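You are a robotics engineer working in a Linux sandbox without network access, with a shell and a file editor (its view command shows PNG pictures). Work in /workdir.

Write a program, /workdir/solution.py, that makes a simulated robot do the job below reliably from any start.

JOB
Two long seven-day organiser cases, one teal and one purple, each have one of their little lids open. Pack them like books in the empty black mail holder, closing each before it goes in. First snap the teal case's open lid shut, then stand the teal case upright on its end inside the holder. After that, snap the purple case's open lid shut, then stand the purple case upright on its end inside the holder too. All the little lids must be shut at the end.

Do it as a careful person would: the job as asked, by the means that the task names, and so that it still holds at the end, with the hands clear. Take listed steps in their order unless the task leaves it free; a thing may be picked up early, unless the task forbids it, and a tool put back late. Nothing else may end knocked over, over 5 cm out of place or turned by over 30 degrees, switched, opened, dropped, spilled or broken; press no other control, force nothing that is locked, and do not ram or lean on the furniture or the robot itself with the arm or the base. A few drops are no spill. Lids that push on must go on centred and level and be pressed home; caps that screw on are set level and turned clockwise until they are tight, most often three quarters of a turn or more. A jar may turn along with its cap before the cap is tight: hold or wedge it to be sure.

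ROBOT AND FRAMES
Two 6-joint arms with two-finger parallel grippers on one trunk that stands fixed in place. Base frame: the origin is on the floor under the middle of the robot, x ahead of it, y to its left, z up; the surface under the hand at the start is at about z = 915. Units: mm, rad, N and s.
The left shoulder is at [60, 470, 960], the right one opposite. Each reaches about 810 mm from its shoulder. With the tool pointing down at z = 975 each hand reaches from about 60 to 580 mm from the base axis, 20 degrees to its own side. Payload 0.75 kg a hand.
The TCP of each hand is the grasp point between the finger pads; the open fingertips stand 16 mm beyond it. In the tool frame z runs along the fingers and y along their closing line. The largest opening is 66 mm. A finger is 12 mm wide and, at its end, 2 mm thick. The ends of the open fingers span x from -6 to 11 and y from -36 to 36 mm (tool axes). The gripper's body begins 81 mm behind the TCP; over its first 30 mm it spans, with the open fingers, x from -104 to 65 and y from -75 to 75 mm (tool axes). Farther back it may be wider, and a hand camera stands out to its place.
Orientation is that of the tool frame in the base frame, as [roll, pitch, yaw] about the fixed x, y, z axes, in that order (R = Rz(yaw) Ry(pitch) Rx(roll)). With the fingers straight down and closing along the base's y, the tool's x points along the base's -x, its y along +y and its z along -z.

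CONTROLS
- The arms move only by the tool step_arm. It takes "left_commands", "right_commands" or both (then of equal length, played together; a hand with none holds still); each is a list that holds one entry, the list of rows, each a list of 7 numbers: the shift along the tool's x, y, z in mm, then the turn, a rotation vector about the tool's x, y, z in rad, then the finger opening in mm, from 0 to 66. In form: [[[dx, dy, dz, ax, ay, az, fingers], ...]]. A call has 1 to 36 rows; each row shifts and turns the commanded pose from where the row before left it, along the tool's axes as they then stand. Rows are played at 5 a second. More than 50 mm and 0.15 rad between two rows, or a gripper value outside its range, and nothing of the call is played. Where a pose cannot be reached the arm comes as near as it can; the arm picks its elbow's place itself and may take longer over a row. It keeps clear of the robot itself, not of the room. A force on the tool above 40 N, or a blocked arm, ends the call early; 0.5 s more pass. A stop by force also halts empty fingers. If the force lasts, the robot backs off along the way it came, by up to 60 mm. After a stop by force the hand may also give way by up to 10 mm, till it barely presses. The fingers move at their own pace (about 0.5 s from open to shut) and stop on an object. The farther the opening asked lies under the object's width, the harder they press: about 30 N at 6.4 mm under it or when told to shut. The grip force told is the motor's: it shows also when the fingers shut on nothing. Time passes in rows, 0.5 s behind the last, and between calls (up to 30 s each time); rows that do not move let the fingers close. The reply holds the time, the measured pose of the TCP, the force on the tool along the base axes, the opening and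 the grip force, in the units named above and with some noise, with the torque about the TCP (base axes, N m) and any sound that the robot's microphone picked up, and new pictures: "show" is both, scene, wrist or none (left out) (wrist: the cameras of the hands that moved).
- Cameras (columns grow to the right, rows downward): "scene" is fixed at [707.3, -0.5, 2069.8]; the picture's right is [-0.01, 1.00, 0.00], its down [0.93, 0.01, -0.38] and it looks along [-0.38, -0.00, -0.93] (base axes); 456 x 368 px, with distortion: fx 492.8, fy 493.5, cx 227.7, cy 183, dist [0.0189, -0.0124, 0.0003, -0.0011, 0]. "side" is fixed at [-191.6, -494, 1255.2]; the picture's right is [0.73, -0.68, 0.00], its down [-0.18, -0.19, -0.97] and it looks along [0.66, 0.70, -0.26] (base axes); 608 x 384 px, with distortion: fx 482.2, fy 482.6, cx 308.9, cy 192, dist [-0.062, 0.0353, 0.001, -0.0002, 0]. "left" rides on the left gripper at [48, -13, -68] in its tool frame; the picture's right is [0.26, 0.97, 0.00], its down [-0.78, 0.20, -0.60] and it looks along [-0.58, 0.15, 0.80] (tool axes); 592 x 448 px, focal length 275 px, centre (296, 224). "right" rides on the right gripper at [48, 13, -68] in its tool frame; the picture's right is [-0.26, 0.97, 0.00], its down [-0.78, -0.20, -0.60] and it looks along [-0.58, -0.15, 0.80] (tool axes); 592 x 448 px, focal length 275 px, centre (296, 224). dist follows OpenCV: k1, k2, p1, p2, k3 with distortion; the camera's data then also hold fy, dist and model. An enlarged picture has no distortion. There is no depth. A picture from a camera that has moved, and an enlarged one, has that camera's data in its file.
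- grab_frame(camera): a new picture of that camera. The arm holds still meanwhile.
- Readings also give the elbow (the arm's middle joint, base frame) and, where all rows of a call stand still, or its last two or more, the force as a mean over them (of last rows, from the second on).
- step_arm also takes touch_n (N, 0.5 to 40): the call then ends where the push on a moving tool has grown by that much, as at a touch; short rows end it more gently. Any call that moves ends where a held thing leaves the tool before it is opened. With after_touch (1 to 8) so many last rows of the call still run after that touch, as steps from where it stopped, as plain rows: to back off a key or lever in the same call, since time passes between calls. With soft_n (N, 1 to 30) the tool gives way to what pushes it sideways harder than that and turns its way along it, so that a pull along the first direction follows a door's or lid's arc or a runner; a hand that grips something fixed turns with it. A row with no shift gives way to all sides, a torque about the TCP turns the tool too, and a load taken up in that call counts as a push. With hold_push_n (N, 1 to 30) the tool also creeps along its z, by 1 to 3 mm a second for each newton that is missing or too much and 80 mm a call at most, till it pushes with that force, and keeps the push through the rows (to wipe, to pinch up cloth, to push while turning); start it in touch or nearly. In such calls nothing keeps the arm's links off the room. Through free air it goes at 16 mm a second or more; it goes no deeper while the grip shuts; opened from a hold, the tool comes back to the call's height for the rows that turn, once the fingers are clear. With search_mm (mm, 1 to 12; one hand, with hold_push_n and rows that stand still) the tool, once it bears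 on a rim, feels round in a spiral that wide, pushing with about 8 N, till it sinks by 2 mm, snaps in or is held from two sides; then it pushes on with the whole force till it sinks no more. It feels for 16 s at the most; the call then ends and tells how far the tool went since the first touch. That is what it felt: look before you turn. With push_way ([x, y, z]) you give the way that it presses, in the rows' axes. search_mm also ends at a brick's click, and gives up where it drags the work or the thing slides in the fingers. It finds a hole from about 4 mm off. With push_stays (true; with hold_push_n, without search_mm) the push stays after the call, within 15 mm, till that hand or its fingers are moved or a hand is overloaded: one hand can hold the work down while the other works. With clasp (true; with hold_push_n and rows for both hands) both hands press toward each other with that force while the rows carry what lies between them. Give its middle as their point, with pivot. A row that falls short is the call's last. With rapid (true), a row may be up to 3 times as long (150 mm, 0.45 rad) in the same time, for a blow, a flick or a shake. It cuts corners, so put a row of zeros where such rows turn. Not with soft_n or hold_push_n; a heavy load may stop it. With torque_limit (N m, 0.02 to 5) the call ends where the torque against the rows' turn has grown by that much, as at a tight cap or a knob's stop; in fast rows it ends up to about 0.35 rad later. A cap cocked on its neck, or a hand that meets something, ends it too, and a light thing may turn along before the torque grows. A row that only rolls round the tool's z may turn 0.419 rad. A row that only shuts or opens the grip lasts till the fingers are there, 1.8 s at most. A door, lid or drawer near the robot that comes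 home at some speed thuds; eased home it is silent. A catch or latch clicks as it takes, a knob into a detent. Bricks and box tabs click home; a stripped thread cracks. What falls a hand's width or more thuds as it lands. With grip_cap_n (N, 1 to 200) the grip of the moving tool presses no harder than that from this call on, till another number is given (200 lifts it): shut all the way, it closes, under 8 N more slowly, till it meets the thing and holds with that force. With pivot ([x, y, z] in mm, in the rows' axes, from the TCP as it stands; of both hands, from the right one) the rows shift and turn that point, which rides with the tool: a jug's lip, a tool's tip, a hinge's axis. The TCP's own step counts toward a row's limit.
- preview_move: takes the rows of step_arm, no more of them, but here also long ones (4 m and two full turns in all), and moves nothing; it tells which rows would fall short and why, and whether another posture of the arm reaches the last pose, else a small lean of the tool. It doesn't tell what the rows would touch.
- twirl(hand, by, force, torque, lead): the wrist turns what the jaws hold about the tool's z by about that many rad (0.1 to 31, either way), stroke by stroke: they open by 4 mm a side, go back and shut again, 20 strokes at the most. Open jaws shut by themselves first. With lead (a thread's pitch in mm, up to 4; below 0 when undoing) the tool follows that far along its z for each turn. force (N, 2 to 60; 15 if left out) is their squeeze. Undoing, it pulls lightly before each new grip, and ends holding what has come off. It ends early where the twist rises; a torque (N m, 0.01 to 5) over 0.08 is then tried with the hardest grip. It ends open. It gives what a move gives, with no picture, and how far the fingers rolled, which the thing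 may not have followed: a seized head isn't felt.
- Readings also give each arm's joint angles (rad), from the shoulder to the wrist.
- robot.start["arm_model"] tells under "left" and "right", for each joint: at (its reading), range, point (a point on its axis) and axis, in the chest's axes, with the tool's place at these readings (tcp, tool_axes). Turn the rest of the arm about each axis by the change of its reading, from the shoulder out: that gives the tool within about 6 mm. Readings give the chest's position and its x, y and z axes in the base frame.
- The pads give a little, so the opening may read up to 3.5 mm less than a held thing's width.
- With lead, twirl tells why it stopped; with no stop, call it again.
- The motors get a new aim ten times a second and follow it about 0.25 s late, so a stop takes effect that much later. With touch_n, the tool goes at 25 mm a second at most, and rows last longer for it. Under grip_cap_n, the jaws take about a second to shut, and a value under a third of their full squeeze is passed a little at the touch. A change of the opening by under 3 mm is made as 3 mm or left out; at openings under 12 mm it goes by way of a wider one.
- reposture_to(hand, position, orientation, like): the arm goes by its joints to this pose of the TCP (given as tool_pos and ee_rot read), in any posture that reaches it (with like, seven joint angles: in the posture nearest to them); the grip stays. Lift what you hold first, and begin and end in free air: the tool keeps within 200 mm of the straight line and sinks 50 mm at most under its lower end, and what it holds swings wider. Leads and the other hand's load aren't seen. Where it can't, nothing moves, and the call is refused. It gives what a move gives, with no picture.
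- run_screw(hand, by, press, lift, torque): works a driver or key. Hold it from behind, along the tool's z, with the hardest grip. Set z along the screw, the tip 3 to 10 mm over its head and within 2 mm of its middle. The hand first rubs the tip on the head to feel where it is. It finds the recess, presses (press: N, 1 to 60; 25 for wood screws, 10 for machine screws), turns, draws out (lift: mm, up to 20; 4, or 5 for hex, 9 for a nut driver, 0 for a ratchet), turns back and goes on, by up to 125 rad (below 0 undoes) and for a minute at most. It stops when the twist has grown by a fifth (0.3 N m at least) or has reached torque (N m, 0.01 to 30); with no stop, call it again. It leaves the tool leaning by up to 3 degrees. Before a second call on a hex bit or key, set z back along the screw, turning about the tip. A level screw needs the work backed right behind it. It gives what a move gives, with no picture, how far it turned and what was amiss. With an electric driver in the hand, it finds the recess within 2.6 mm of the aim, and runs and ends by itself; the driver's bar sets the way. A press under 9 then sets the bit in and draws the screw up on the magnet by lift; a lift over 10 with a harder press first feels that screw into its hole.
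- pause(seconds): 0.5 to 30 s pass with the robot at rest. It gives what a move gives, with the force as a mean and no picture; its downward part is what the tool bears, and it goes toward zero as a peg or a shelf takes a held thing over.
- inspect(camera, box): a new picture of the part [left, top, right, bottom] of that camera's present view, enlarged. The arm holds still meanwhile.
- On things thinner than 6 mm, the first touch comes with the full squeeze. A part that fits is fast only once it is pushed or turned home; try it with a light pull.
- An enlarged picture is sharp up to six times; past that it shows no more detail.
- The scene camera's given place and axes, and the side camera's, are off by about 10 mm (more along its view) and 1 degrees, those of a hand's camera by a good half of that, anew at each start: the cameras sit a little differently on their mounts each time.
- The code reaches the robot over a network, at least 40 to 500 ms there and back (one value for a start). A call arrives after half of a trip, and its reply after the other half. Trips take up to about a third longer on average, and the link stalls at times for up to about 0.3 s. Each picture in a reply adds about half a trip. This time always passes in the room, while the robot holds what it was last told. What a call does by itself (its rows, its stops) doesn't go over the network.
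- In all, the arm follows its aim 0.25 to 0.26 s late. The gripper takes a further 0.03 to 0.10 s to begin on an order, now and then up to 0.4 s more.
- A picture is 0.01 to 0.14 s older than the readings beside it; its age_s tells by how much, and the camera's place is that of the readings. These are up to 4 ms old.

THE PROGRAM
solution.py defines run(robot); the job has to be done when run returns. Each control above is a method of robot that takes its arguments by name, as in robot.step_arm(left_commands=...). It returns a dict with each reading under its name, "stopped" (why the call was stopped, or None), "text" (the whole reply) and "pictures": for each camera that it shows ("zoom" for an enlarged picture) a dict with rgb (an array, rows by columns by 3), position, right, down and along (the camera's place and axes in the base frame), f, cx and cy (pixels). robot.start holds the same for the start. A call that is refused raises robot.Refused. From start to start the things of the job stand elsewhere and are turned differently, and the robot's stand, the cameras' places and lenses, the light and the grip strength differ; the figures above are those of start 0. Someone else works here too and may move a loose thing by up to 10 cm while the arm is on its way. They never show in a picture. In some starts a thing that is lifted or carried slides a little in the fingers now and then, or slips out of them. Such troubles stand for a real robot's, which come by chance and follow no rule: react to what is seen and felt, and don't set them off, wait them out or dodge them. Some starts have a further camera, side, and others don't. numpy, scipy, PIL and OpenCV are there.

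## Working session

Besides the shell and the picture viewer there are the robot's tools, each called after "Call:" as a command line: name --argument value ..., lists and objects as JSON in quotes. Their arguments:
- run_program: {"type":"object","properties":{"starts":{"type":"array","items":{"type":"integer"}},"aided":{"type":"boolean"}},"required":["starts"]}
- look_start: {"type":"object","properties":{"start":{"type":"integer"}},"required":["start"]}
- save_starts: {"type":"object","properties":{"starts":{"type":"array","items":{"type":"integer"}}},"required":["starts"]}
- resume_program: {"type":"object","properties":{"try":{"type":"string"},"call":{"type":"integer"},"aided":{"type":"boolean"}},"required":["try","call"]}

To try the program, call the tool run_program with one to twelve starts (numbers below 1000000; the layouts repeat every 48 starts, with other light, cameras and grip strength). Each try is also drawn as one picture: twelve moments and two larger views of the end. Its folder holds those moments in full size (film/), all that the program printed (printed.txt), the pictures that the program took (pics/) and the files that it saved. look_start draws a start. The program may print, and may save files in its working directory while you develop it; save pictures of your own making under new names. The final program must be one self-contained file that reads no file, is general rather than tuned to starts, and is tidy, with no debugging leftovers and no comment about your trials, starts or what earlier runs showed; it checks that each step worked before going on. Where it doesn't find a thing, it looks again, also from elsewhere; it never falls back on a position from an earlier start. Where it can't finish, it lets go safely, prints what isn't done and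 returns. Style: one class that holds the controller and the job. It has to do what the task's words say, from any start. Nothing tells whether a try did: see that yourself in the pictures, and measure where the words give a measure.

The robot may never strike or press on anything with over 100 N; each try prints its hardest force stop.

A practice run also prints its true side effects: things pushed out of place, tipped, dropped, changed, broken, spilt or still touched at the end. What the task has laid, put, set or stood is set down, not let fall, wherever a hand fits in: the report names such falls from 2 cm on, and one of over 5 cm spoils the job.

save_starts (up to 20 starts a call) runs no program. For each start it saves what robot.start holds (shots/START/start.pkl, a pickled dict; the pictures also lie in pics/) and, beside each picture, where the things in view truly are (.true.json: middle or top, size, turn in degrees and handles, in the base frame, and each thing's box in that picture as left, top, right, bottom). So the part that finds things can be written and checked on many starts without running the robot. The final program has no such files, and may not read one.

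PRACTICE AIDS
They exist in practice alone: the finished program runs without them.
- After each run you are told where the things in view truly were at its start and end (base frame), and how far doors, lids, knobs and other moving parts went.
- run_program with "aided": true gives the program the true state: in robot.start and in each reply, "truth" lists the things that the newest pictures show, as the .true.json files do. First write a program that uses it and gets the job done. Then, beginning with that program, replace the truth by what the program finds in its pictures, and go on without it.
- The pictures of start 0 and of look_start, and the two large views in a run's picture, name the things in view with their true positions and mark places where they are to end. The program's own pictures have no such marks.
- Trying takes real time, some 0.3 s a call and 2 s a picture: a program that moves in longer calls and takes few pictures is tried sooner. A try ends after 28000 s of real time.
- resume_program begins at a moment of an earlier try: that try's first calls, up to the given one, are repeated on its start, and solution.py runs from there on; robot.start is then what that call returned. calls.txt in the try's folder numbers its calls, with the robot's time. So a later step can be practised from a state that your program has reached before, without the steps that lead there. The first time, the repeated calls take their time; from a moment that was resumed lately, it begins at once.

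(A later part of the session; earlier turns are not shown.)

View /tmp/a.png

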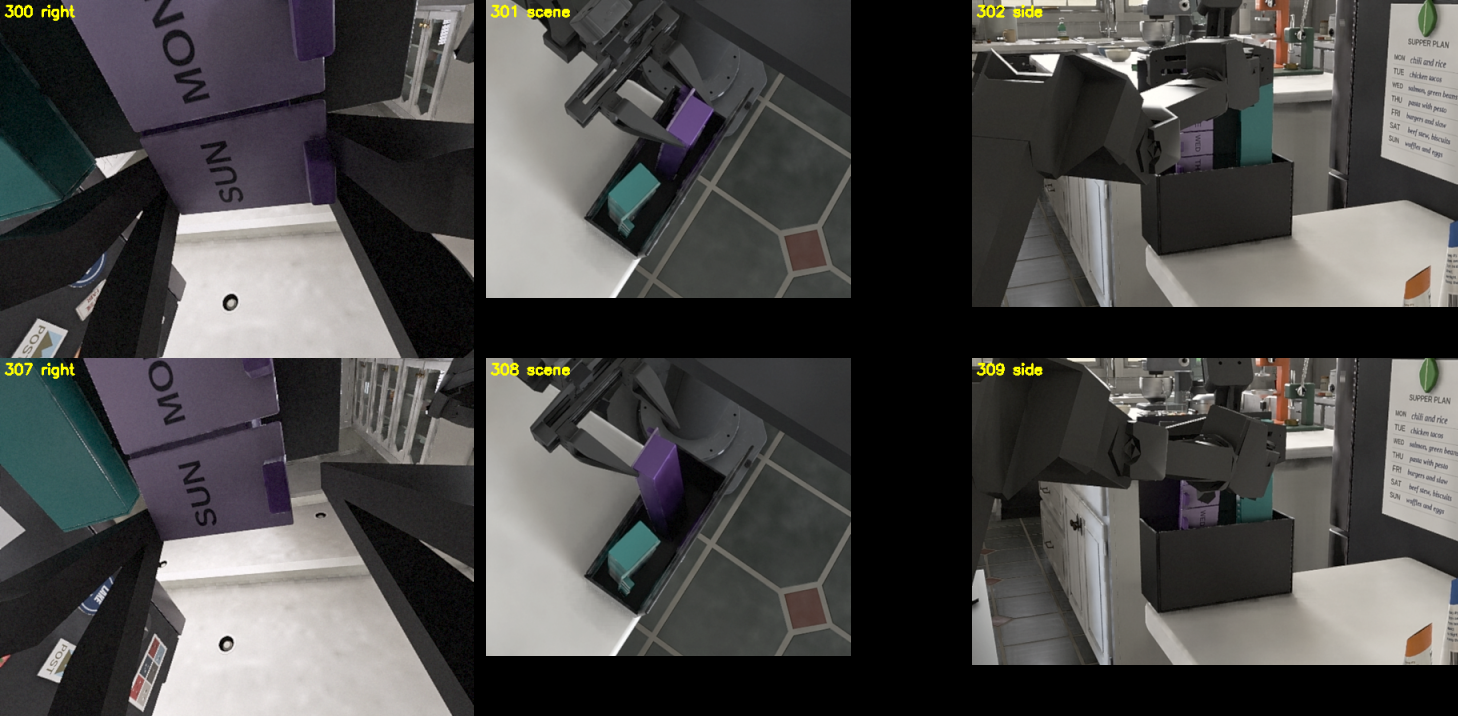

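```bash
cd /workdir; sed -n 140,215p src/geometry.py; cat src/planning.py
```

```text
def lid_frame(i, angle=0.0):
    """Origin on the hinge of lid i; the lid extends along -y."""
    return pose(turn(0, -angle), (LID_PITCH * (i - 3), 22, 27))


def case_boxes(lids):
    """The body, then each lid and its tab; lids maps the open lids to their angles."""
    boxes = [box((-CASE_END, -22, 0), (CASE_END, 22, 26))]
    for i in range(LIDS):
        F = lid_frame(i, lids.get(i, 0.0))
        boxes += [box((-16.4, -52, -1), (16.4, 0, 1), F), box((-7, -51.8, 1), (7, -46.8, 12), F)]
    return boxes


def tab_boxes(lids):
    """What stands out above a case: its tabs and its open lids."""
    return [box((-17, -52, -1), (17, 0, 12), lid_frame(i, lids[i])) if i in lids else case_boxes({})[2 + 2 * i]
            for i in range(LIDS)]


def case_solid(T, lids=()):
    """A case's rough shape, as an obstacle."""
    boxes = [box((-CASE_END, -30, 0), (CASE_END, 22, 28)), box((-109, -30, 28), (109, -25, 39))]
    return moved(T, boxes + [tab_boxes(lids)[i] for i in lids])


def holder_solid(T=np.eye(4)):
    """The pocket, taken as filled, and the back plate."""
    x, y = HOLDER_END, HOLDER_SIDE
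    return [box((-x, -y, 0), (x, y - WALL, RIM), T), box((-x, y - WALL, 0), (x, y, PLATE), T)]


def holder_walls(T, thick=WALL):
    x, y = HOLDER_END - WALL, HOLDER_SIDE - WALL
    return [box((-x - thick, -y - thick, 0), (x + thick, -y, RIM), T),
            box((-x - thick, -y, 0), (-x, y, RIM), T), box((x, -y, 0), (x + thick, y, RIM), T),
            box((-HOLDER_END, y, 0), (HOLDER_END, y + thick, PLATE), T)]


def is_inside(K):
    """Whether the foot of a case at K, in the holder's frame, is in the pocket."""
    foot = min(apply(K, [(-CASE_END, 0, 13), (CASE_END, 0, 13)]), key=lambda end: end[2])
    return abs(foot[0]) < HOLDER_END and abs(foot[1]) < HOLDER_SIDE and foot[2] < RIM


def is_packed(K):
    """Whether a case at K, in the holder's frame, stands upright on the pocket's floor."""
    return is_inside(K) and abs(K[2, 0]) > np.cos(12 * DEG) and K[2, 3] < FLOOR + CASE_END + 20


# The workplace, in the frame of the holder where it is first seen, at the counter's corner.
COUNTER_FROM, COUNTER_TO = (-112, -700), (378, 33)
WORK_AREA = (-130, -330, 0), (330, 40, 40)
KEEP_OUT = [box((378, -700, -400), (900, 280, 900)),     # the fridge
            box((-25, -900, 425), (400, -330, 900)),     # the wall cabinet
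            box((0, -700, 0), (380, -340, 150)),         # tubes and bottles
            box((235, -450, 0), (380, -235, 190))]       # tall jars
ROBOT_STAND = [box((-400, -700, 700), (210, 700, 865)), box((-190, -40, 860), (-110, 40, 2000))]
UNSEEN = [box((-900, -900, 700), (300, -600, 2000)), box((-900, 720, 700), (300, 900, 2000)),
          box((-900, -900, 700), (-300, 900, 2000))]     # beside and behind the robot


def on_counter(P, margins=(0, 0, 0, 0)):
    """Whether points (x, y) of the workplace lie over the counter, so far inside its edges."""
    return (P > np.add(COUNTER_FROM, margins[:2])).all(-1) & (P < np.subtract(COUNTER_TO, margins[2:])).all(-1)


# ---------------------------------------------------------------- the arms

SHOULDER = {"left": np.array([60.0, 470, 960]), "right": np.array([60.0, -470, 960])}
MIRROR = {"left": np.array([-1.0, 1, 1, -1, 1, -1]), "right": np.ones(6)}
UPPER, CRANK, FORE, HAND = 300.0, 60.0, 300.0, 199.7
JOINT_MIN = np.array([-3.054, -1.815, 0.45, -3.054, 0.15, -3.054])   # clear of the stretched elbow and wrist
JOINT_MAX = np.array([3.054, 1.222, 2.9, 3.054, 2.199, 3.054])
STRETCHED = 0.85     # with the elbow bent less, the friction of shoulder and elbow may read as a collision


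# ---------------------------------------------------------------- planning
# A plan's risk adds up how near it comes to obstacles and to the ends of the joints' ranges.

def risk_of(clearance):
    return np.exp(np.minimum((10 - clearance) / 5, 20))


def safest(plans):
    return min(plans, key=lambda plan: plan.risk)


def joints_for(arm, T):
    """Joint angles that bring the real hand to poses T; arm.skew leads from the read pose to the real one."""
    return inverse(arm.side, T @ inv(arm.skew))


def path_risk(arm, T, opening, world):
    """Risk of short tool paths T (paths, poses, 4, 4)."""
    q = joints_for(arm, T)
    room = leeway(q).min(1)
    room[~(np.abs(np.diff(q, axis=1)).max((1, 2), initial=0) < 1.2)] = -1
    ok = np.flatnonzero(room > 0.03)
    risk = np.full(len(T), np.inf)
    fingers, palm = finger_balls(opening), palm_balls(arm.side)
    tips = np.interp(fingers[:, 2], (-10, 16), (2, 12))      # the tips are meant to come near the counter
    for part in np.array_split(ok, len(ok) // 300 + 1):
        corners = forward(arm.side, q[part])[1]
        links, radii = link_balls(corners)
        F, P = apply(T[part], fingers[:, :3]), apply(T[part], palm[:, :3])
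        solid = world.fixed + world.holder + arm.avoid
        clear = [gaps(F, fingers[:, 3], solid + world.standing), gaps(F, fingers[:, 3] - tips, [world.counter]),
                 gaps(P, palm[:, 3], solid + world.standing + [world.counter]) - 3,
                 gaps(links, radii, solid + world.standing + [world.counter]) - 5,
                 gaps_to_own_arm(P[..., :-3, :], palm[:-3, 3], corners) + 8]
        if world.lying:
            clear += [gaps(F, fingers[:, 3], world.lying) + 8, gaps(P, palm[:, 3], world.lying)]
        risk[part] = sum(risk_of(c.min(1)) for c in clear)
    risk[ok] += np.exp((0.05 - room[ok]) / 0.08) + np.exp((0.09 - room[ok]) / 0.025)
    for S in world.shunned:
        alike = np.einsum("...ij,ij", T[..., :3, :3], S[:3, :3]) > 2.96
        risk += 2 * (alike & (np.linalg.norm(T[..., :3, 3] - S[:3, 3], axis=-1) < 25)).any(1)
    return risk


# For each face of a case that may be on top: the grasp's place across it, its height, and that of a level hand.
GRIPS = ((-4, 24, 26), (17, 2, 4), (0, -1, -6), (-15, 8, 8))
GRIP_WIDTHS = (48, 31, 48, 31)


def grasp_choices(side, face, leans, alongs):
    """Grasps from a face of a case that clear it with the palm, their top ends, and what each adds to the risk.
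    A grasp lies 'along' from the middle towards the end (+-1) that is to be on top, and leans towards it."""
    end, roll, lean, along = grid((1, -1), (0, np.pi), np.array(leans) * DEG, alongs)
    across, steep, level = GRIPS[face]
    spot = np.c_[end * along, 0 * end + across, steep + (level - steep) * np.sin(lean) ** 2]
    G = pose(turn(0, face * np.pi / 2)) @ pose(turn(1, end * lean) @ turn(2, roll) @ DOWN, spot) @ shift(-3)
    palm = palm_balls(side)
    risk = risk_of(gaps(apply(G, palm[:, :3]), palm[:, 3], case_solid(np.eye(4))))
    ok = (risk < 1) & ((along > 0) | (end > 0))
    return G[ok], end[ok], (risk + 0.1 * (along / 100) ** 2 + 0.1 * np.sin(lean) ** 2)[ok]


def pick_path(T):
    """Poses of an approach and a lift for grasps T; a case is lifted higher out of the holder."""
    lift = np.where(T[..., 2, 3] > COUNTER_Z + RIM, RIM + 20, 50)
    return np.stack([T @ shift(z=-55), T, shift(z=lift) @ T], -3)


def standing_pose(end, facing, x, y):
    """A case on its end on the holder's floor, its underside facing the given way, centred on (x, y)."""
    end, facing, x, y = np.broadcast_arrays(end, facing, x, y)
    R = turn(2, facing) @ turn(0, (end < 0) * np.pi) @ turn(1, -np.pi / 2)
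    section = CASE_SECTION @ R[..., :2, 1:].swapaxes(-1, -2)
    middle = (section.max(-2) + section.min(-2)) / 2
    return pose(R, np.stack([x - middle[..., 0], y - middle[..., 1], np.full(x.shape, FLOOR + CASE_END)], -1))


def entry_path(K, tilt):
    """A case's poses, in the holder's frame, from above the rim down to the standing poses K. It starts
    tilted along the holder by 'tilt', with its foot kept off the end wall, and straightens as it sinks."""
    rim = RIM - FLOOR
    lift = np.array([rim + 32, rim + 18, rim - 5, rim - 35, rim - 65, 15, 0])
    angle = np.asarray(tilt)[..., None] * np.array([1, 1, 0.85, 0.6, 0.3, 0, 0])
    way = np.sign(tilt)[..., None]
    section = apply(K, CASE_POINTS[:6])[..., 0]
    middle, half = (section.max(-1) + section.min(-1))[..., None] / 2, np.ptp(section, axis=-1)[..., None] / 2
    lift = lift + half * np.abs(np.sin(angle))
    reach = way * middle + np.maximum(rim - lift, 0) * np.abs(np.tan(angle)) + half / np.cos(angle)
    back = np.maximum(reach - np.maximum(HOLDER_END - WALL - 14, way * middle + half), 0)
    back[..., :2] = back[..., 2:3]
    return (shift(middle - way * back, 0, FLOOR + lift) @ pose(turn(1, angle))
            @ shift(-middle, 0, -FLOOR) @ K[..., None, :, :])


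def fit_risk(path, world):
    """Risk that a case on paths (paths, poses, 4, 4) meets the holder's walls or topples a case standing in it."""
    P = apply(path, CASE_POINTS)
    return risk_of(gaps(P, 0, holder_walls(world.H, 15)).min(1) + 2) + risk_of(gaps(P, 0, world.standing).min(1)) ** 1.5


def place_risk(arm, G, path, world):
    """Risk of taking a case, held at G, along paths (paths, poses, 4, 4) into the holder and backing off."""
    T = path @ G[..., None, :, :]
    risk = path_risk(arm, np.concatenate([T, T[:, -1:] @ shift(z=-45)], 1), WIDE_OPEN - 2, world)
    ok = np.isfinite(risk)
    risk[ok] += fit_risk(path[ok], world)
    return risk


def placings(arm, G, end, slots, world):
    """For each grasp, the least risky way to stand the case at one of the slots: risks and the case's paths."""
    g, facing, slot, y = grid(np.arange(len(G)), np.arange(-180, 180, 10) * DEG, np.arange(len(slots)), (0, -7))
    K = standing_pose(end[g], facing, np.array(list(slots))[slot], y)
    bias = 0.3 * np.cos(facing) ** 2 + np.array(list(slots.values()))[slot]
    ok = leeway(joints_for(arm, world.H @ K @ G[g])) > 0.03
    g, K, bias = g[ok], K[ok], bias[ok]
    last = (world.H @ K)[:, None]
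    first = path_risk(arm, last @ G[g][:, None], WIDE_OPEN - 2, world) + fit_risk(last, world) + bias
    order = np.argsort(first, kind="stable")[:(first < 12).sum()]
    keep = np.concatenate([order[g[order] == k][:10] for k in range(len(G))])
    i, tilt = grid(keep, np.array([0, -15, 15, -30, 30, -45, 45]) * DEG)
    paths = world.H @ entry_path(K[i], tilt)
    risks = place_risk(arm, G[g[i]], paths, world) + bias[i] + 0.8 * np.abs(tilt)
    risk, path = np.full(len(G), np.inf), np.zeros((len(G),) + paths.shape[1:])
    for j in np.argsort(-risks):
        risk[g[i[j]]], path[g[i[j]]] = risks[j], paths[j]
    return risk, path


STEEP, ALONGS = (-30, -15, 0, 15, 30, 45), (34, 68, 102)
LEANS = STEEP + (60, 75, 90, 97, 105, 112)
SLOTS = (-62, -35, -5, 25, 58)
DETOUR, TOO_RISKY = 1.0, 60.0


def lying_places(face, world):
    """Poses in which a case can lie on the counter, clear of everything, at most a little over an edge."""
    x, y, yaw = grid(np.arange(-40, 300, 20), np.arange(-290, -30, 15), np.arange(-180, 180, 15) * DEG)
    K = pose(turn(2, yaw), np.stack([x, y, 0 * x], -1)) @ RESTS[face]
    P = apply(K, CASE_POINTS)[..., :2]
    over = np.maximum(np.subtract(COUNTER_FROM, P), P - COUNTER_TO).max((1, 2))
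    K = world.room @ K[over < 50]
    return K[gaps(apply(K, CASE_POINTS), 0, world.fixed + world.holder + world.lying) > 25]


def pick_table(arm, places, G, world):
    """The risk of each grasp G (columns) on a case at each of the places (rows)."""
    T = (places[:, None] @ G).reshape(-1, 4, 4)
    return path_risk(arm, pick_path(T), WIDE_OPEN, world).reshape(len(places), len(G))


def plan_relocation(arms, face, starts, goals, goal_risk, world):
    """For a case at each of the starts, the best way to lay it down at one of the goals."""
    plans = [Record(risk=np.inf) for _ in starts]
    for arm in arms:
        G, _, risk = grasp_choices(arm.side, face, STEEP, (0, *ALONGS))
        take = risk + pick_table(arm, starts, G, world)
        useful = np.argsort(take.min(0))[:40]
        G, take = G[useful], take[:, useful]
        leave = goal_risk[:, None] + pick_table(arm, goals, G, world) + DETOUR
        q = joints_for(arm, goals[:, None] @ G)
        for i, K in enumerate(starts):
            total = take[i] + leave + 0.08 * np.nan_to_num(np.abs(q - joints_for(arm, K @ G)).sum(-1))
            goal, g = np.unravel_index(total.argmin(), total.shape)
            if total[goal, g] < plans[i].risk:
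                plans[i] = Record(risk=total[goal, g], arm=arm, grasp=G[g], goal=goals[goal], path=None)
    return plans


def onward_risks(arm, G, risks, limit, places, world):
    """For a case at each of the places, the least risk of taking it into the holder by one of the grasps G."""
    least, useful = np.full(len(places), np.inf), 0
    for j in np.argsort(risks):
        if risks[j] < limit and useful < 8:
            picks = pick_table(arm, places, G[j][None], world)[:, 0]
            least, useful = np.minimum(least, risks[j] + picks), useful + (picks < 3).any()
    return least


def plan_standing(arms, face, K, slots, world):
    """The next step for the case at K: either a grasp from that face and a path into the holder, or, where
    that is less risky, a grasp and a goal on the counter from which it can be taken better."""
    best, options = Record(risk=np.inf), []
    for arm in arms:
        G, end, risk = grasp_choices(arm.side, face, LEANS, ALONGS)
        placing, paths = placings(arm, G, end, slots, world)
        risk = risk + placing
        total = risk + pick_table(arm, K[None], G, world)[0]
        options.append((arm, G, risk))
        j = total.argmin()
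        if total[j] < best.risk:
            best = Record(risk=total[j], arm=arm, grasp=G[j], goal=None, path=paths[j])
    places = lying_places(face, world)
    risk = np.min([onward_risks(*option, min(best.risk - 1.5 * DETOUR, TOO_RISKY), places, world)
                   for option in options], 0)
    top = np.argsort(risk)[:200]
    if not len(top) or best.risk <= risk[top[0]] + DETOUR:
        return best
    best = safest([best] + plan_relocation(arms, face, K[None], places[top], risk[top], world))
    if best.risk <= risk[top[0]] + 4 * DETOUR:
        return best
    stops = places[np.linspace(0, len(places) - 1, 90).astype(int)]
    onward = np.array([plan.risk for plan in plan_relocation(arms, face, stops, places[top], risk[top], world)])
    return safest([best] + plan_relocation(arms, face, K[None], stops, onward, world))


def slot_costs(arms, K, world):
    """For each slot, the risk that a case standing there leaves for the next one, which lies at K."""
    costs = []
    for x in SLOTS:
        then = Record(**{**vars(world), "lying": [], "standing": [box((x - 29, -26, 0), (x + 29, 26, 242), world.H)]})
        free = {other: 0 for other in SLOTS if abs(other - x) > 55}
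        costs.append(min(plan_standing(arms, face_up(K), K, free, then).risk, TOO_RISKY / 2))
    return dict(zip(SLOTS, np.subtract(costs, min(costs))))


def stroke_poses(paths):
    """Poses of the shut hand, in many attitudes, in which its lowest point follows one of the paths."""
    path, back, along, yaw = grid(np.arange(len(paths)), np.arange(-30, 46, 15) * DEG, np.arange(-45, 46, 15) * DEG,
                                  np.arange(0, 360, 30) * DEG)
    R = turn(0, -back) @ turn(1, along) @ turn(2, yaw) @ DOWN
    corners = TIP_CORNERS @ R.swapaxes(-1, -2)
    weights = np.exp(-corners[..., 2:] / 0.7)
    return pose(R[:, None], np.array(paths)[path] - (weights * corners).sum(1)[:, None] / weights.sum(1)[:, None])


def finger_risk(G, boxes):
    """Risk that the shut fingers brush the boxes on paths G."""
    fingers = finger_balls(0)
    return risk_of(gaps(apply(G, fingers[:, :3]), fingers[:, 3], boxes).min(1) + 8)


def best_stroke(arms, K, G, cost, world):
    """The least risky of the strokes G on a case at K: an arm and its poses in the case's frame."""
    cost = cost + 3 * (1 + G[:, 0, 2, 2])      # a leaning hand yields sideways as it presses
    plans = []
    for arm in arms:
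        risk = cost + path_risk(arm, K @ G, 0, world) + path_risk(arm, K @ G[:, :1], WIDE_OPEN, world)
        plans.append(Record(risk=risk.min(), arm=arm, path=G[risk.argmin()]))
    return safest(plans)


def plan_closing(arms, K, lids, world):
    """A stroke that ends on the front of the first open lid; it starts behind the lid if that stands up."""
    i = min(lids)
    if lids[i] > 15 * DEG:
        paths = [[(y, 112), (y, 62), (15, 60), (0, 56), (-8, 48), (-12, 40), (-15, 35)] for y in (30, 42, 54)]
    else:
        paths = [[(-15, 112), (-15, 62), (-15, 35)]]
    G = stroke_poses([[(LID_PITCH * (i - 3), y, z) for y, z in path] for path in paths])
    forwards, others = -G[:, 0, 1, 2], tab_boxes(lids)[:i] + tab_boxes(lids)[i + 1:]
    G[:, -1, 1, 3] += 8 * forwards      # a hand that points forwards would tip the case sooner
    cost = (4 * np.maximum(-forwards, 0) + 0.2 * G[:, 0, 1, 0] ** 2 + 0.1 * G[:, 0, 0, 0] * np.sign(i - 3)
            + finger_risk(G[:, :2], case_solid(np.eye(4), lids)) + finger_risk(shift(z=-7) @ G[:, -1:], others))
    return best_stroke(arms, K, G, cost, world)


def plan_righting(arms, K, lids, world):
    """A stroke across the top of a case that lies on its side, from its lids towards its underside."""
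    rest = RESTS[face_up(K)]
    way = -np.sign(rest[1, 2])
    G = stroke_poses([[(x, -75 * way, 112), (x, -75 * way, 73), (x, -75 * way, 38), (x, 10 * way, 38)]
                      for x in LID_PITCH * np.arange(-2.5, 3)])
    beside_lid = np.min([np.abs(G[:, -1, 0, 3] - LID_PITCH * (i - 3)) for i in lids], 0)
    cost = finger_risk(G[:, :3], case_solid(rest, lids)) + risk_of(beside_lid - 30) + (G[:, -1, 0, 3] / 100) ** 2
    plan = best_stroke(arms, K @ inv(rest), G, cost, world)
    return Record(risk=plan.risk, arm=plan.arm, path=inv(rest) @ plan.path)


def awkwardness(arms, K, lids, world):
    """The least risk in shutting the open lids of a case at K and in picking it up."""
    picks = []
    for arm in arms:
        G, _, risk = grasp_choices(arm.side, 0, STEEP, (0, *ALONGS))
        picks.append((risk + pick_table(arm, K[None], G, world)[0]).min())
    return min(picks) + (plan_closing(arms, K, lids, world).risk if lids else 0)


def plan_dragging(arms, K, lids, world):
    """A stroke that draws a case along the counter to a less awkward place; None if that isn't worth it."""
    best, limit = None, min(awkwardness(arms, K, lids, world), TOO_RISKY) - 2 * DETOUR
    outline = apply(K, CASE_POINTS * (1, 1, 0) + (0, 0, 14))
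    for length, heading in product((30, 45, 60, 80), np.arange(0, 360, 20) * DEG):
        way = length * np.array([np.cos(heading), np.sin(heading), 0])
        goal, swept = K @ shift(*way), outline + np.linspace(0, 1, 6)[:, None, None] * (K[:3, :3] @ way)
        clear = gaps(swept, 0, world.fixed + world.holder)
        toll = length / 100 + risk_of(gaps(swept[1:], 0, world.lying).min() + 13)     # the other case may be nudged
        if limit < toll + 1 or clear.min() < min(clear[0] - 1, 12):
            continue
        if not on_counter((inv(world.room) @ goal)[:2, 3], (60, 70, 70, 70)):
            continue
        risk = toll + awkwardness(arms, goal, lids, world)
        if risk < limit:
            spots = [np.array([LID_PITCH * (i - 3), -6 * np.sin(heading), 28]) for i in range(1, 6) if i not in lids]
            G = stroke_poses([[spot + (0, 0, 84), spot + (0, 0, 34), spot + (0, 0, 7), spot + way,
                               spot + way + (0, 0, 84)] for spot in spots])
            cost = finger_risk(shift(z=-7) @ G[:, 1:3], tab_boxes(lids)) + (G[:, 2, 0, 3] / 150) ** 2
            plan = best_stroke(arms, K, G, cost, world)
            if risk + plan.risk < limit:
                best, limit = Record(arm=plan.arm, path=plan.path[:3], way=K[:3, :3] @ way), risk + plan.risk
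    return best


def plan_overlook(arm, lens, spot, world):
    """The least risky pose from which a hand's camera has a good view of a spot."""
    x, y, z, pitch, yaw = grid((-80, 0, 80, 160), (-110, -170, -230), (170, 230, 290), np.array([0, 30, 60]) * DEG,
                               np.arange(0, 360, 30) * DEG)
    T = world.room @ pose(turn(2, yaw) @ turn(1, -pitch) @ DOWN, np.c_[x, y, z])
    X = apply(inv(T @ lens), spot)
    risk = path_risk(arm, T[:, None], WIDE_OPEN, world) + 4 * np.arccos(X[:, 2] / np.linalg.norm(X, axis=1)) ** 2
    return Record(risk=risk.min(), arm=arm, pose=T[risk.argmin()])


def clearances(arm, q, load, world):
    """How far postures q keep the arm, and a case held at 'load' in the tool frame, from everything."""
    solid = world.fixed + world.holder + world.standing + world.lying + [world.counter] + arm.avoid
    T, corners = forward(arm.side, q)
    palm = palm_balls(arm.side)[:-3]
    least = np.minimum(gaps(*arm_balls(arm.side, q, arm.opening, arm.skew), solid),
                       gaps_to_own_arm(apply(T, palm[:, :3]), palm[:, 3], corners) + 18)
    if load is not None:
        P = apply(T @ arm.skew @ load, CASE_POINTS)
        least = np.minimum(least, np.minimum(gaps(P, 0, solid), gaps_to_own_arm(P, 0, corners)))
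    return least


JOINT_REACH = np.array([500, 450, 400, 220, 280, 150])     # about how far a joint's turn moves things, per rad


def joint_line(a, b, step):
    n = int(np.linalg.norm((b - a) * JOINT_REACH) / step) + 1
    return a + np.linspace(0, 1, n + 1)[1:, None] * (b - a)


def swing_clearances(T, load, world):
    """How far a case held by hands at T stays from the holder and what stands in it, should it swing down a bit."""
    (x, _, z), down = load[:3, 3], -T[:, 2, :3]
    swing = np.clip(np.arctan2(z * down[:, 0] - x * down[:, 2], x * down[:, 0] + z * down[:, 2]), -35 * DEG, 35 * DEG)
    K = T[:, None] @ pose(turn(1, swing[:, None] * (0, 0.5, 1))) @ load
    return gaps(apply(K, CASE_POINTS.reshape(-1, 6, 3)[::2].reshape(-1, 3)), 0, world.holder + world.standing).min(1)


def travel_toll(arm, q, load, world):
    """What it costs to pass through postures q, and their clearances."""
    clear = clearances(arm, q, load, world)
    toll = 1 + np.exp(np.minimum((22 - clear) / 5, 12))
    toll += np.clip(-gaps(*arm_balls(arm.side, q, 0, arm.skew), UNSEEN) / 10, 0, 10)
    if load is not None:
        T = forward(arm.side, q)[0] @ arm.skew
        middle = (inv(world.room) @ T @ load)[:, :3, 3]
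        inside = np.minimum(middle[:, :2] - COUNTER_FROM, COUNTER_TO - middle[:, :2]).min(1)
        toll += np.clip((50 - inside) / 25, 0, 6) + middle[:, 2] / 200      # should it slip, the counter is to catch it
        toll += np.exp((35 - np.maximum(swing_clearances(T, load, world), 0)) / 9)
    return toll, clear


def zigzag(arm, poses):
    """Poses that lead through the given ones with shoulder and elbow turning the same way, by turns up and down."""
    q = joints_for(arm, np.array(poses))
    for a, b in zip(q, q[1:]):
        line = np.linspace(a, b, int(abs(b[2] - a[2]) / 0.03) + 2)
        for before, after in zip(line, line[1:]):
            peak = np.r_[after[0], np.minimum(before, after)[1:3] - 0.005, after[3:]]
            T, corners = forward(arm.side, np.array([peak, after]))
            yield shift(*corners[3][0] - corners[3][1]) @ T[1] @ arm.skew
            yield T[1] @ arm.skew


def stopovers(arm, way, rng):
    """Postures that a better way may lead through: behind the ends of this one, above it and all round it."""
    ends = forward(arm.side, way[[0, -1]])[0]
    along = rng.choice(np.vstack([joint_line(a, b, 20) for a, b in zip(way, way[1:])]), 150)
    scatter = rng.normal(0, (0.3, 0.3, 0.3, 0.5, 0.4, 0.5), along.shape) * rng.random((len(along), 1))
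    poses = [[T @ shift(z=-d) for T in ends for d in (25, 60, 110)]]
    poses += [shift(z=np.array([25, 60, 110, 170, 240, 320])) @ T for T in ends]
    for T in [*ends] * 25 + [*forward(arm.side, along)[0]]:
        poses += [[nudge(T, rng.normal((0, 0, 200, 0, 0, 0), (90, 90, 110, 0.3, 0.3, 0.3)) * rng.random())]]
    q = np.vstack([inverse(arm.side, np.vstack(poses)), along + scatter])
    return q[leeway(q) > np.clip(leeway(way[0]), 0, 0.05)]


def any_way(start, goal, is_free, rng):
    """Grow a tree of free moves from each end till the two meet; the postures on the way, or None."""
    low = np.maximum(np.minimum(start, goal) - 1.2, JOINT_MIN + 0.05)
    high = np.minimum(np.maximum(start, goal) + 1.2, JOINT_MAX - 0.05)
    trees = [[[start]], [[goal]]]      # each holds the chains of postures from its root
    for step in range(1200):
        target, tips = rng.uniform(low, high), {}
        for k in (step % 2, 1 - step % 2):
            chain = trees[k][np.linalg.norm(([c[-1] for c in trees[k]] - target) * JOINT_REACH, axis=1).argmin()]
            line = joint_line(chain[-1], target, 12)[:None if tips else 20]
            free = np.cumprod(is_free(line)).sum()
            if free < min(len(line), 3):
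                break
            target = line[-1] if free == len(line) else line[free - 2]
            tips[k] = chain + [target]
            trees[k].append(tips[k])
            if len(tips) == 2 and free == len(line):
                return np.array(tips[0] + tips[1][-2::-1])
    return None


def plan_travel(arm, start, goal, load, world):
    """Postures from start to goal on a short way that keeps clear of everything; None if there is none."""
    rng = np.random.default_rng(len(world.shunned))
    allowed = min(clearances(arm, np.array([start, goal]), load, world).min() - 3, 6)

    def improved(way):
        q = stopovers(arm, way, rng)
        q = np.vstack([way, q[clearances(arm, q, load, world) > 8]])
        length = np.linalg.norm((q[:, None] - q) * JOINT_REACH, axis=-1)
        tolls = travel_toll(arm, q, load, world)[0]
        cost = 30 + length * (tolls[:, None] + tolls) / 2 * np.maximum(length / 400, 1)
        tried = np.eye(len(q), dtype=bool)
        best = list(range(len(way)))
        for step in range(151):      # legs are tried only as they come to lie on the cheapest way
            legs = [(a, b) for a, b in zip(best, best[1:]) if not tried[a, b]]
            for a, b in legs:
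                tolls, clear = travel_toll(arm, joint_line(q[a], q[b], 12), load, world)
                cost[a, b] = cost[b, a] = 30 + length[a, b] * tolls.mean() * (1 if clear.min() > allowed else 1e6)
                tried[a, b] = tried[b, a] = True
            known = cost if step < 150 else np.where(tried, cost, np.inf)
            before, best = dijkstra(known, indices=len(way) - 1, return_predecessors=True)[1], [0]
            while best[-1] != len(way) - 1:
                best.append(before[best[-1]])
            if tried[best[:-1], best[1:]].all():
                return q[best]

    def least_clearance(way):
        return min(clearances(arm, joint_line(a, b, 12), load, world).min() for a, b in zip(way, way[1:]))

    way = improved(np.array([start, goal]))
    if least_clearance(way) <= allowed:
        way = any_way(start, goal, lambda q: clearances(arm, q, load, world) > allowed + 2, rng)
        if way is None:
            return None
        way = improved(way)
    for _ in range(3):
        if load is not None or len(way) > 3 or least_clearance(way) < allowed + 12:
            way = improved(way)
    return way


def resting_posture(arm, now, eyes, world):
    """A posture over the robot's own table that is out of the way of the work and of the cameras' view of it."""
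    x, y, z, pitch = grid(np.arange(-40, 200, 40), np.arange(130, 340, 40), (1000, 1060, 1120),
                          np.array([0, 30, 60]) * DEG)
    spots = np.c_[x, y * np.sign(SHOULDER[arm.side][1]), z]
    way = spots - SHOULDER[arm.side]
    q = inverse(arm.side, pose(turn(2, np.arctan2(way[:, 1], way[:, 0])) @ turn(1, np.pi - pitch), spots))
    q = q[leeway(q) > 0.15]
    centres, radii = arm_balls(arm.side, q, WIDE_OPEN, arm.skew)
    work = apply(world.room, np.array([(0, 0, 200), (-80, -40, 100), (0, -230, 0), (200, -100, 0), (0, -150, 200)]))
    cost = travel_toll(arm, q, None, world)[0] + 0.1 * np.abs(q - now).sum(1)
    cost += 5 * np.exp(-gaps(centres, radii, [box((-200, -330, 0), (300, 40, 400), world.room)]) / 60)
    for eye, spot in product(eyes, work):
        line = (spot - eye) / np.linalg.norm(spot - eye)
        beside = (np.linalg.norm(np.cross(centres - eye, line), axis=-1) - radii).min(1)
        cost += 0.5 * np.exp(-np.maximum(beside, 0) / 30)
    return q[cost.argmin()]
```

```bash
cd /workdir; cat dev/inh.py; cat dev/replay.py; cat dev/trace.py; sed -n 215,320p src/geometry.py
```

```text
# inh.py RUN call,call.. [draw]: the later surveys of a logged run, starting from the belief of its first survey
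import sys
A=sys.argv[1:]; sys.argv=['x']
exec(open('/workdir/dev/surv.py').read())
run=A[0]; start,log=pickle.load(open(f'/workdir/runs/{run}/log.pkl','rb'))
def later(n):
    p=one(run); p.touched=set(COLOURS); p.lids={k:{} for k in p.lids}
    p.update([r for m,kw,r in log[:n] if m=='step_arm'][-1]); LINES.clear()
    shots=[]
    for m,kw,r in log[n-len(p.cameras):n]:
        assert m=='inspect'; view=make_view(r['pictures']['zoom']); shots.append((view,[kw['camera'],inv(p.cameras[kw['camera']].T)@view.T]))
    p.found=['holder']; p.wide_shots=lambda *a,**k: shots; t=time.time()
    try: p.survey()
    except End: pass
    txt=f'{n} {time.time()-t:.0f}s'
    for c in COLOURS:
        if c not in p.found: txt+=f' | {c} missing'; continue
        K=p.from_holder(c); S=p.sights(shots,c)
        txt+=f' | {c[0]} {apply(K,(0,0,13))} x{10*K[:3,0]} z{10*K[:3,2]} {p.lids[c] or ""} '+','.join('%d/%d'%tuple(agreement(x,relation(p.belief,x)[0])) for x in S)
    return txt,draw_sights(p.belief,[s for c in COLOURS if c in p.found for s in p.sights(shots,c)])
if __name__=='__main__':
    ims=[]
    for txt,im in Pool(2).imap(later,list(map(int,A[1].split(','))),1): _print(txt,flush=True); ims+=im
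    if ims: mont(ims[:6],3,'/tmp/a.png',1.0)
# replay.py RUN [stop_call] [draw_from]: feeds a logged run to the current sources; resyncs on pictures
import sys,os,pickle
os.environ['REPLAY']='1'
exec(''.join(open(f'/workdir/src/{f}.py').read() for f in('geometry','vision','planning','job'))+open('/workdir/dev/trace.py').read())
sys.path.insert(0,'/workdir/dev'); from mont import mont
class End(BaseException): pass
class Fake:
    class Refused(Exception): pass
    def __init__(s,run,stop):
        s.start,s.log=pickle.load(open(f'/workdir/runs/{run}/log.pkl','rb')); s.i=0; s.stop=min(stop,len(s.log)); s.last=dict(s.start); s.start=s.last; s.idle=0; s.used=set()
    def step_arm(s,**kw):
        while s.i in s.used: s.i+=1
        if s.i>=s.stop: raise End
        key=lambda kw: [(k,v[0][-1][6]) if 'comm' in k else k for k,v in kw.items()]
        j=s.i
        while j<s.stop and s.log[j][0]=='step_arm':
            if key(s.log[j][1])==key(kw): s.last=dict(s.log[j][2]); s.i=j+1; s.idle=0; return s.last
            j+=1
        s.idle+=1
        if s.idle>40: raise End
        return s.last
    def pic(s,name,camera):
        while s.i<s.stop:
            j=s.i
            while j<len(s.log) and s.log[j][0]!='step_arm':
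                if j not in s.used and s.log[j][0]==name and s.log[j][1]['camera']==camera: s.used.add(j); REC[0].n=j; return s.log[j][2]
                j+=1
            if j>=s.stop: break
            s.i=j+1; s.last.clear(); s.last.update(s.log[j][2]); P[0].update(s.last)
        raise End
    def grab_frame(s,camera): return s.pic('grab_frame',camera)
    def inspect(s,camera,box): return s.pic('inspect',camera)
def draw_sights(belief,S):
    ims=[]
    for view in {id(s.view):s.view for s in S}.values():
        im=(255*(np.clip(view.im,0,255)/255)**0.7).astype(np.uint8)[...,::-1].copy()
        for s in S:
            if s.view is not view: continue
            M=relation(belief,s)[0]; f=match(s,M,4)
            if f is None: continue
            for u,r,w in zip(project(view,apply(M,f.P)),misses(view,M,f),f.weight):
                cv2.circle(im,tuple(np.round(u).astype(int).tolist()),1,(0,255,0) if w>0 and abs(r)<1.6 else (0,0,255),-1)
        ims.append(im)
    return ims
Packer.move=lambda s,arm,T,*a,**k: [s.play(arm,T[None],40) for _ in range(2)]
REC=[None]; P=[None]; PICS={}
def replay(run,stop=10**6,draw_from=10**6,quiet=False):
    global DRAW,out
    r=Rec(Fake(run,stop)); REC[0]=r; p=P[0]=Packer(r)
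    def d(self,res):
        if r.n>=draw_from: PICS[r.n]=draw_sights(self.belief,[s for S in res.values() for s in S])
    DRAW=d
    if not quiet: out=lambda *a: _print(*a,flush=True)
    try: p.run()
    except (End,RuntimeError): pass
    return p
if __name__=='__main__':
    a=sys.argv; p=replay(a[1],*map(int,a[2:]))
    if PICS: mont([im for k in PICS for im in PICS[k]][-9:],3,'/tmp/replay.png',0.8)


# ======== dev only: tracing
import pickle,time,functools,traceback,os
np.set_printoptions(suppress=True,linewidth=200,precision=1)
DAYS=['sunday','monday','tuesday','wednesday','thursday','friday','saturday']
def true_case(T,name):
    A,B=[],[]
    for t in T:
        w=t['name'].split()
        if w[-1]=='lid' and w[-2] in DAYS and (w[0]=='spare')==(name=='purple'):
            F=lid_frame(DAYS.index(w[-2]),np.radians(t['now']))
            A+=[F[:3,3],apply(F,(0,-49.3,6.5)),F[:3,3]+(100,0,0)]; p=np.array(t['pivot'])
            B+=[p,t['handles'][0],p-100*np.array(t['axis'])]
    if not A: return None
    A,B=np.array(A),np.array(B,float); R=Rotation.align_vectors(B-B.mean(0),A-A.mean(0))[0].as_matrix()
    return pose(R,B.mean(0)-R@A.mean(0))
def true_pose(T,name):
    if name!='holder': return true_case(T,name)
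    for t in T:
        if t['name']=='mail holder': return pose(turn(2,np.radians(t['yaw'])),(*t.get('centre',t.get('top'))[:2],915))
def f6(d): return '('+' '.join(f'{x:.0f}' for x in d[:3])+'|'+' '.join(f'{x:.1f}' for x in np.degrees(d[3:]))+')'
class Rec:
    def __init__(s,robot): s.r=robot; s.start=robot.start; s.Refused=robot.Refused; s.log=[]; s.truth={}; s.n=0; s.times={}
    def __getattr__(s,name):
        def call(**kw):
            t0=time.time(); r=getattr(s.r,name)(**kw); k=name+':'+kw.get('camera',''); c=s.times.setdefault(k,[0,0]); c[0]+=1; c[1]+=time.time()-t0; s.n+=1; s.log.append((name,kw,r))
            if name=='step_arm': s.truth={}
            for n in('holder',)+COLOURS:
                T=true_pose(r.get('truth') or [],n)
                if T is not None: s.truth[n]=T
            ex=[k for k in r if 'heard' in k or 'reach' in k or 'fell' in k]
            if ex or r.get('stopped'): out('     !',s.n,ex,r.get('stopped'))
            return r
        return call
LINES=[]
def out(*a): LINES.append(' '.join(map(str,a)))
def traced(name,post=None,pre=None):
    f=getattr(Packer,name)
    def g(self,*a,**k):
        if pre: pre(self,*a,**k)
        r=f(self,*a,**k)
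        if post: post(self,r,*a,**k)
        return r
    setattr(Packer,name,g)
def errs(self):
    tr=self.robot.truth; txt=''
    for n in self.found:
        if n in tr: txt+=f" e{n[0]}{f6(twist(tr[n],self.where(n)))}"
    return txt
def after_look(self,r,arm=None,wide=True):
    txt=f"   look #{self.robot.n}"
    for n,S in r.items(): txt+=f" {n[0]}:"+','.join('%d/%d'%tuple(agreement(s,relation(self.belief,s)[0])) for s in S)
    if arm: txt+=' skew'+f6(twist(np.eye(4),arm.skew))
    if self.held: txt+=' slip'+f6(twist(np.eye(4),self.belief.pose[self.held.colour]))+f' w{self.width(arm or self.held.arm)}'
    out(txt+errs(self))
    if DRAW: DRAW(self,r)
DRAW=None
traced('look',after_look)
def _found(s,r,n,sh):
    S=s.sights(sh,n) if sh and r is not False else []
    out(f'  found {n} #{s.robot.n}',r,f6(twist(np.eye(4),s.where(n))),s.lids[n] and {i:round(a/DEG) for i,a in s.lids[n].items()},'PACKED'*(n in s.packed),','.join('%d/%d'%tuple(agreement(x,relation(s.belief,x)[0])) for x in S),errs(s))
traced('find_case',_found); traced('find_holder',lambda s,r,sh: _found(s,r,'holder',sh))
traced('calibrate',lambda s,r,a,x: out(f'   lens #{s.robot.n}',twist(a.lens,s.belief.pose[a.side+' lens'])[:3],[int(100*share_seen(s.belief,[f])) for f in a.fingers]))
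traced('realign',lambda s,r,*a: r and out('   REALIGNED #%d'%s.robot.n))
traced('was_mistaken',lambda s,r,S: r and out('   MISTAKEN #%d'%s.robot.n,f6(twist(np.eye(4),s.where(S[0].name))),s.lids[S[0].name]))
_zz=zigzag
def zigzag(arm,poses): out('   ZIGZAG'); return _zz(arm,poses)
traced('has_slid',lambda s,r,*a: r and out('   SLID #%d'%s.robot.n))
traced('move',lambda s,r,a,T,*x,**k: size_of(twist(s.hand(a),T))>4 and out(f'   move #{s.robot.n} miss',f6(twist(T,s.hand(a)))))
def _pp(s,a,f,o=None): s._z=s.hand(a)
traced('press',lambda s,r,a,f,o=None: out(f'   press {f} #{s.robot.n}',f6(twist(s._z,s.hand(a))),s.now[a.side+'_ft_force']),_pp)
for _n in('survey','seek','drag','shut_lid','take','lay_down','put_back','turn_up','stand','let_go','back_off','park'):
    if hasattr(Packer,_n) and _n!='park': traced(_n,pre=lambda s,*a,_n=_n,**k: out(f"{_n} {a[0] if a and isinstance(a[0],str) else ''} #{s.robot.n} t={s.now['clock']:.0f}"))
def traced_plan(name,show):
    f=globals()[name]
    def g(*a,**k):
        t=time.time(); p=f(*a,**k); out(f'  {name} {time.time()-t:.0f}s',show(p,*a)); return p
    globals()[name]=g
def h3(K,H): K=inv(H)@K; return f"({K[0,3]:.0f},{K[1,3]:.0f},{np.degrees(np.arctan2(K[1,0],K[0,0])):.0f})"
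def show_standing(p,arms,face,K,slots,w):
    if not np.isfinite(p.risk): return 'none'
    t=f"{p.arm.side} risk {p.risk:.1f} pick {pick_table(p.arm,K[None],p.grasp[None],w)[0,0]:.1f} face {face} from {h3(K,w.room)} grasp {p.grasp[:3,3]} z{p.grasp[:3,2]} x{p.grasp[:3,0]}"
    if p.goal is not None: return t+' goal '+h3(p.goal,w.room)
    P=inv(w.H)@p.path; return t+f" slot {P[-1][:2,3]} facing {np.degrees(np.arctan2(-P[-1][1,2],-P[-1][0,2])):.0f} tilt {np.degrees(np.arcsin(P[0][0,0])):.0f}"+'\n      '+breakdown(p.arm,p.grasp,p.path,w)
def breakdown(arm,G,path,w):
    T=path@G; T=np.concatenate([T,T[-1:]@shift(z=-45)]); q=joints_for(arm,T); m=np.minimum(q-JOINT_MIN,JOINT_MAX-q); i,j=np.unravel_index(m.argmin(),m.shape)
    c=forward(arm.side,q)[1]; L,r=link_balls(c); f,p=finger_balls(64),palm_balls(arm.side); F,P=apply(T,f[:,:3]),apply(T,p[:,:3]); t=f"q{j+1}={q[i,j]:.2f}@{i} m{m[i,j]:.2f}"
    for n,g in dict(fH=gaps(F,f[:,3],w.holder),pH=gaps(P,p[:,3],w.holder),lH=gaps(L,r,w.holder),fS=gaps(F,f[:,3],w.standing),pS=gaps(P,p[:,3],w.standing),lS=gaps(L,r,w.standing),own=gaps_to_own_arm(P[:,:-3],p[:-3,3],c),lF=gaps(L,r,w.fixed+[w.counter]+arm.avoid),pF=gaps(P,p[:,3],w.fixed+[w.counter]+arm.avoid),cW=gaps(apply(path,CASE_POINTS),0,holder_walls(w.H,15)),cS=gaps(apply(path,CASE_POINTS),0,w.standing)).items():
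        if g.min()<18: t+=f" {n}={g.min():.0f}@{g.argmin()}"
    return t
_ps=plan_standing; traced_plan('plan_standing',show_standing); _sc=slot_costs
def slot_costs(*a):
    global plan_standing
    keep,plan_standing,t=plan_standing,_ps,time.time()
    try: c=_sc(*a)
    finally: plan_standing=keep
    out(f'  slots {time.time()-t:.0f}s',np.array(list(c.values()))); return c
traced('stroke',pre=lambda s,c,p: out(f"  stroke 0s {p.arm.side} risk {getattr(p,'risk',0):.1f} z{p.path[0][:3,2]} x{p.path[0][:3,0]} at {p.path[-1][:3,3]}",getattr(p,'way','')))
_print=print
def print(*a): out('PRINT',*a); _print(*a)
def run(robot):
    r=Rec(robot); t=time.time(); p=None
    try: p=Packer(r); p.run()
    except Exception: out(traceback.format_exc()[-1500:]); _print(LINES[-1][-100:])
    finally:
        out(f'end #{r.n} real {time.time()-t:.0f}s',{k:(n,round(x/n,1)) for k,(n,x) in r.times.items()})
        if not os.environ.get('REPLAY'):
            open('trace.txt','w').write('\n'.join(LINES)+'\n'); pickle.dump((robot.start,r.log),open('log.pkl','wb'))
STRETCHED = 0.85     # with the elbow bent less, the friction of shoulder and elbow may read as a collision
WIDE_OPEN = 66.0
DOWN = np.diag([1.0, -1, -1])     # a tool that points down
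TIP_CORNERS = np.array([(x, y, 18) for x in (-3, 9) for y in (-2.5, 2.5)])     # of the shut fingers


def forward(side, q):
    """The tool's pose and the corners of the arm (shoulder, crank, elbow, wrist) for joint angles q."""
    a = np.moveaxis(np.asarray(q) * MIRROR[side], -1, 0)
    waist = turn(2, a[0])
    upper, fore = waist @ turn(1, a[1]), waist @ turn(1, a[1] + a[2])
    crank = SHOULDER[side] + UPPER * upper[..., 2]
    elbow = crank + CRANK * upper[..., 0]
    wrist = elbow + FORE * fore[..., 2]
    R = fore @ turn(2, a[3]) @ turn(1, a[4]) @ turn(2, a[5])
    return pose(R, wrist + HAND * R[..., 2]), (SHOULDER[side], crank, elbow, wrist)


def inverse(side, T):
    """Joint angles for tool poses, with the elbow up and the wrist bent forward; nan if out of reach."""
    upper, crank = np.hypot(UPPER, CRANK), np.arctan2(CRANK, UPPER)
    w = T[..., :3, 3] - HAND * T[..., :3, 2] - SHOULDER[side]
    d = np.linalg.norm(w, axis=-1)
    d = np.where((d > 60) & (d < upper + FORE), d, np.nan)
    waist = np.arctan2(w[..., 1], w[..., 0])
    lift = np.arccos(w[..., 2] / d) - np.arccos((upper ** 2 + d ** 2 - FORE ** 2) / (2 * upper * d)) - crank
    bend = np.pi - np.arccos((upper ** 2 + FORE ** 2 - d ** 2) / (2 * upper * FORE)) + crank
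    M = (turn(2, waist) @ turn(1, lift + bend)).swapaxes(-1, -2) @ T[..., :3, :3]
    wrist = (np.arctan2(M[..., 1, 2], M[..., 0, 2]), np.arccos(np.clip(M[..., 2, 2], -1, 1)),
             np.arctan2(M[..., 2, 1], -M[..., 2, 0]))
    return np.stack([waist, lift, bend, *wrist], -1) * MIRROR[side]


def tool_jacobian(side, q):
    """How the tool shifts and turns, along its own axes, as each joint (column) turns."""
    T = forward(side, q + 1e-4 * np.eye(7, 6))[0]
    return np.transpose([twist(np.eye(4), inv(T[6]) @ turned) for turned in T[:6]]) / 1e-4


def slack(side, q):
    """How far each joint's command has to lead it before it turns; the shoulder's friction grows with its load."""
    shoulder, _, _, wrist = forward(side, q)[1]
    return np.array([1, 5 + 0.02 * np.linalg.norm((wrist - shoulder)[:2]), 5, 1.5, 2.5, 2]) / 1000


def leeway(q):
    """How far joint angles stay inside their ranges."""
    return np.nan_to_num(np.minimum(q - JOINT_MIN, JOINT_MAX - q).min(-1), nan=-1)


def finger_balls(opening):
    """Both fingers as balls (x, y, z, radius) in the tool frame."""
    balls = []
    for z in (16, 10, 4, -3, -11, -20, -30, -42, -55, -68):
        x0, x1 = np.interp(z, (-75, -52, 18), (-22, -27, -3)), np.interp(z, (-75, -45, 18), (26, 33, 9))
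        y0, y1 = np.interp(z, (-55, 18), (6, 0)), np.interp(z, (-45, 18), (28, 2.5))
        r = max(2, (y1 - y0) / 2)
        for x, s in product(np.linspace(x0 + 0.8 * r, x1 - 0.8 * r, 3), (-1, 1)):
            balls.append((x, s * (opening + y0 + y1) / 2, z, r))
    return np.array(balls)


def palm_balls(side):
    """The gripper's rail, camera, motor, bracket and wrist as balls in the tool frame."""
    lens = 13 if side == "right" else -13
    balls = [(x, y, -87, 15) for x in (-11, 15) for y in np.linspace(-66, 66, 7)]
    balls += [(52 + x, lens + y, -78, 11) for x in (-4, 4) for y in (-4, 4)] + [(40, lens, -87, 14)]
    balls += [(x, 0, -117, 25) for x in (-20, -2)]
    balls += [(x, y, z, 17) for x, z in ((-55, -118), (-77, -120), (-100, -112)) for y in (-11, 11)]
    return np.array(balls + [(0, 0, z, 33) for z in (-150, -175, -200)], float)


def link_balls(corners):
    """The centres and radii of balls along the upper arm and the forearm."""
    shoulder, crank, elbow, wrist = (c[..., None, :] for c in corners)
    t = np.linspace(0, 1, 13)[:, None]
    centres = np.concatenate([shoulder + t[2::2] * (crank - shoulder), elbow + t * (wrist - elbow)], -2)
    return centres, np.r_[np.full(6, 33.0), np.interp(t[:, 0], (0, 0.25, 0.55, 0.75), (38, 24, 24, 31))]


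def arm_balls(side, q, opening, skew):
    """The centres and radii of balls that fill the arm and its hand, for joint angles q."""
    T, corners = forward(side, q)
    hand = np.vstack([finger_balls(opening), palm_balls(side)])
    links, radii = link_balls(corners)
    return np.concatenate([apply(T @ skew, hand[:, :3]), links], -2), np.r_[hand[:, 3], radii]


def arm_solid(side, q):
    """An arm's rough shape, as an obstacle."""
    T, (shoulder, crank, elbow, wrist) = forward(side, q)
    boxes = [box((-115, -80, -230), (65, 80, 20), T), box(shoulder - (100, 100, 100), shoulder + (100, 100, 40))]
    for a, b in ((shoulder, crank), (elbow, wrist)):
        R = Rotation.align_vectors(b - a, (0, 0, 1))[0].as_matrix()
        boxes.append(box((-40, -40, -40), (40, 40, 340), pose(R, a)))
    return boxes


def gaps_to_own_arm(P, radius, corners):
    """The least distance between balls at the hand and the arm's base, upper arm and forearm."""
    shoulder, crank, elbow, wrist = (c[..., None, :] for c in corners)
    least = np.linalg.norm(P - shoulder + (0, 0, 40), axis=-1) - 110
    for a, b, r in ((shoulder, crank, 35), (elbow, wrist, 28)):
        t = np.clip(((P - a) * (b - a)).sum(-1, keepdims=True) / 300 ** 2, 0, 1)
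        least = np.minimum(least, np.linalg.norm(P - a - t * (b - a), axis=-1) - r)
    return (least - radius).min(-1)
```

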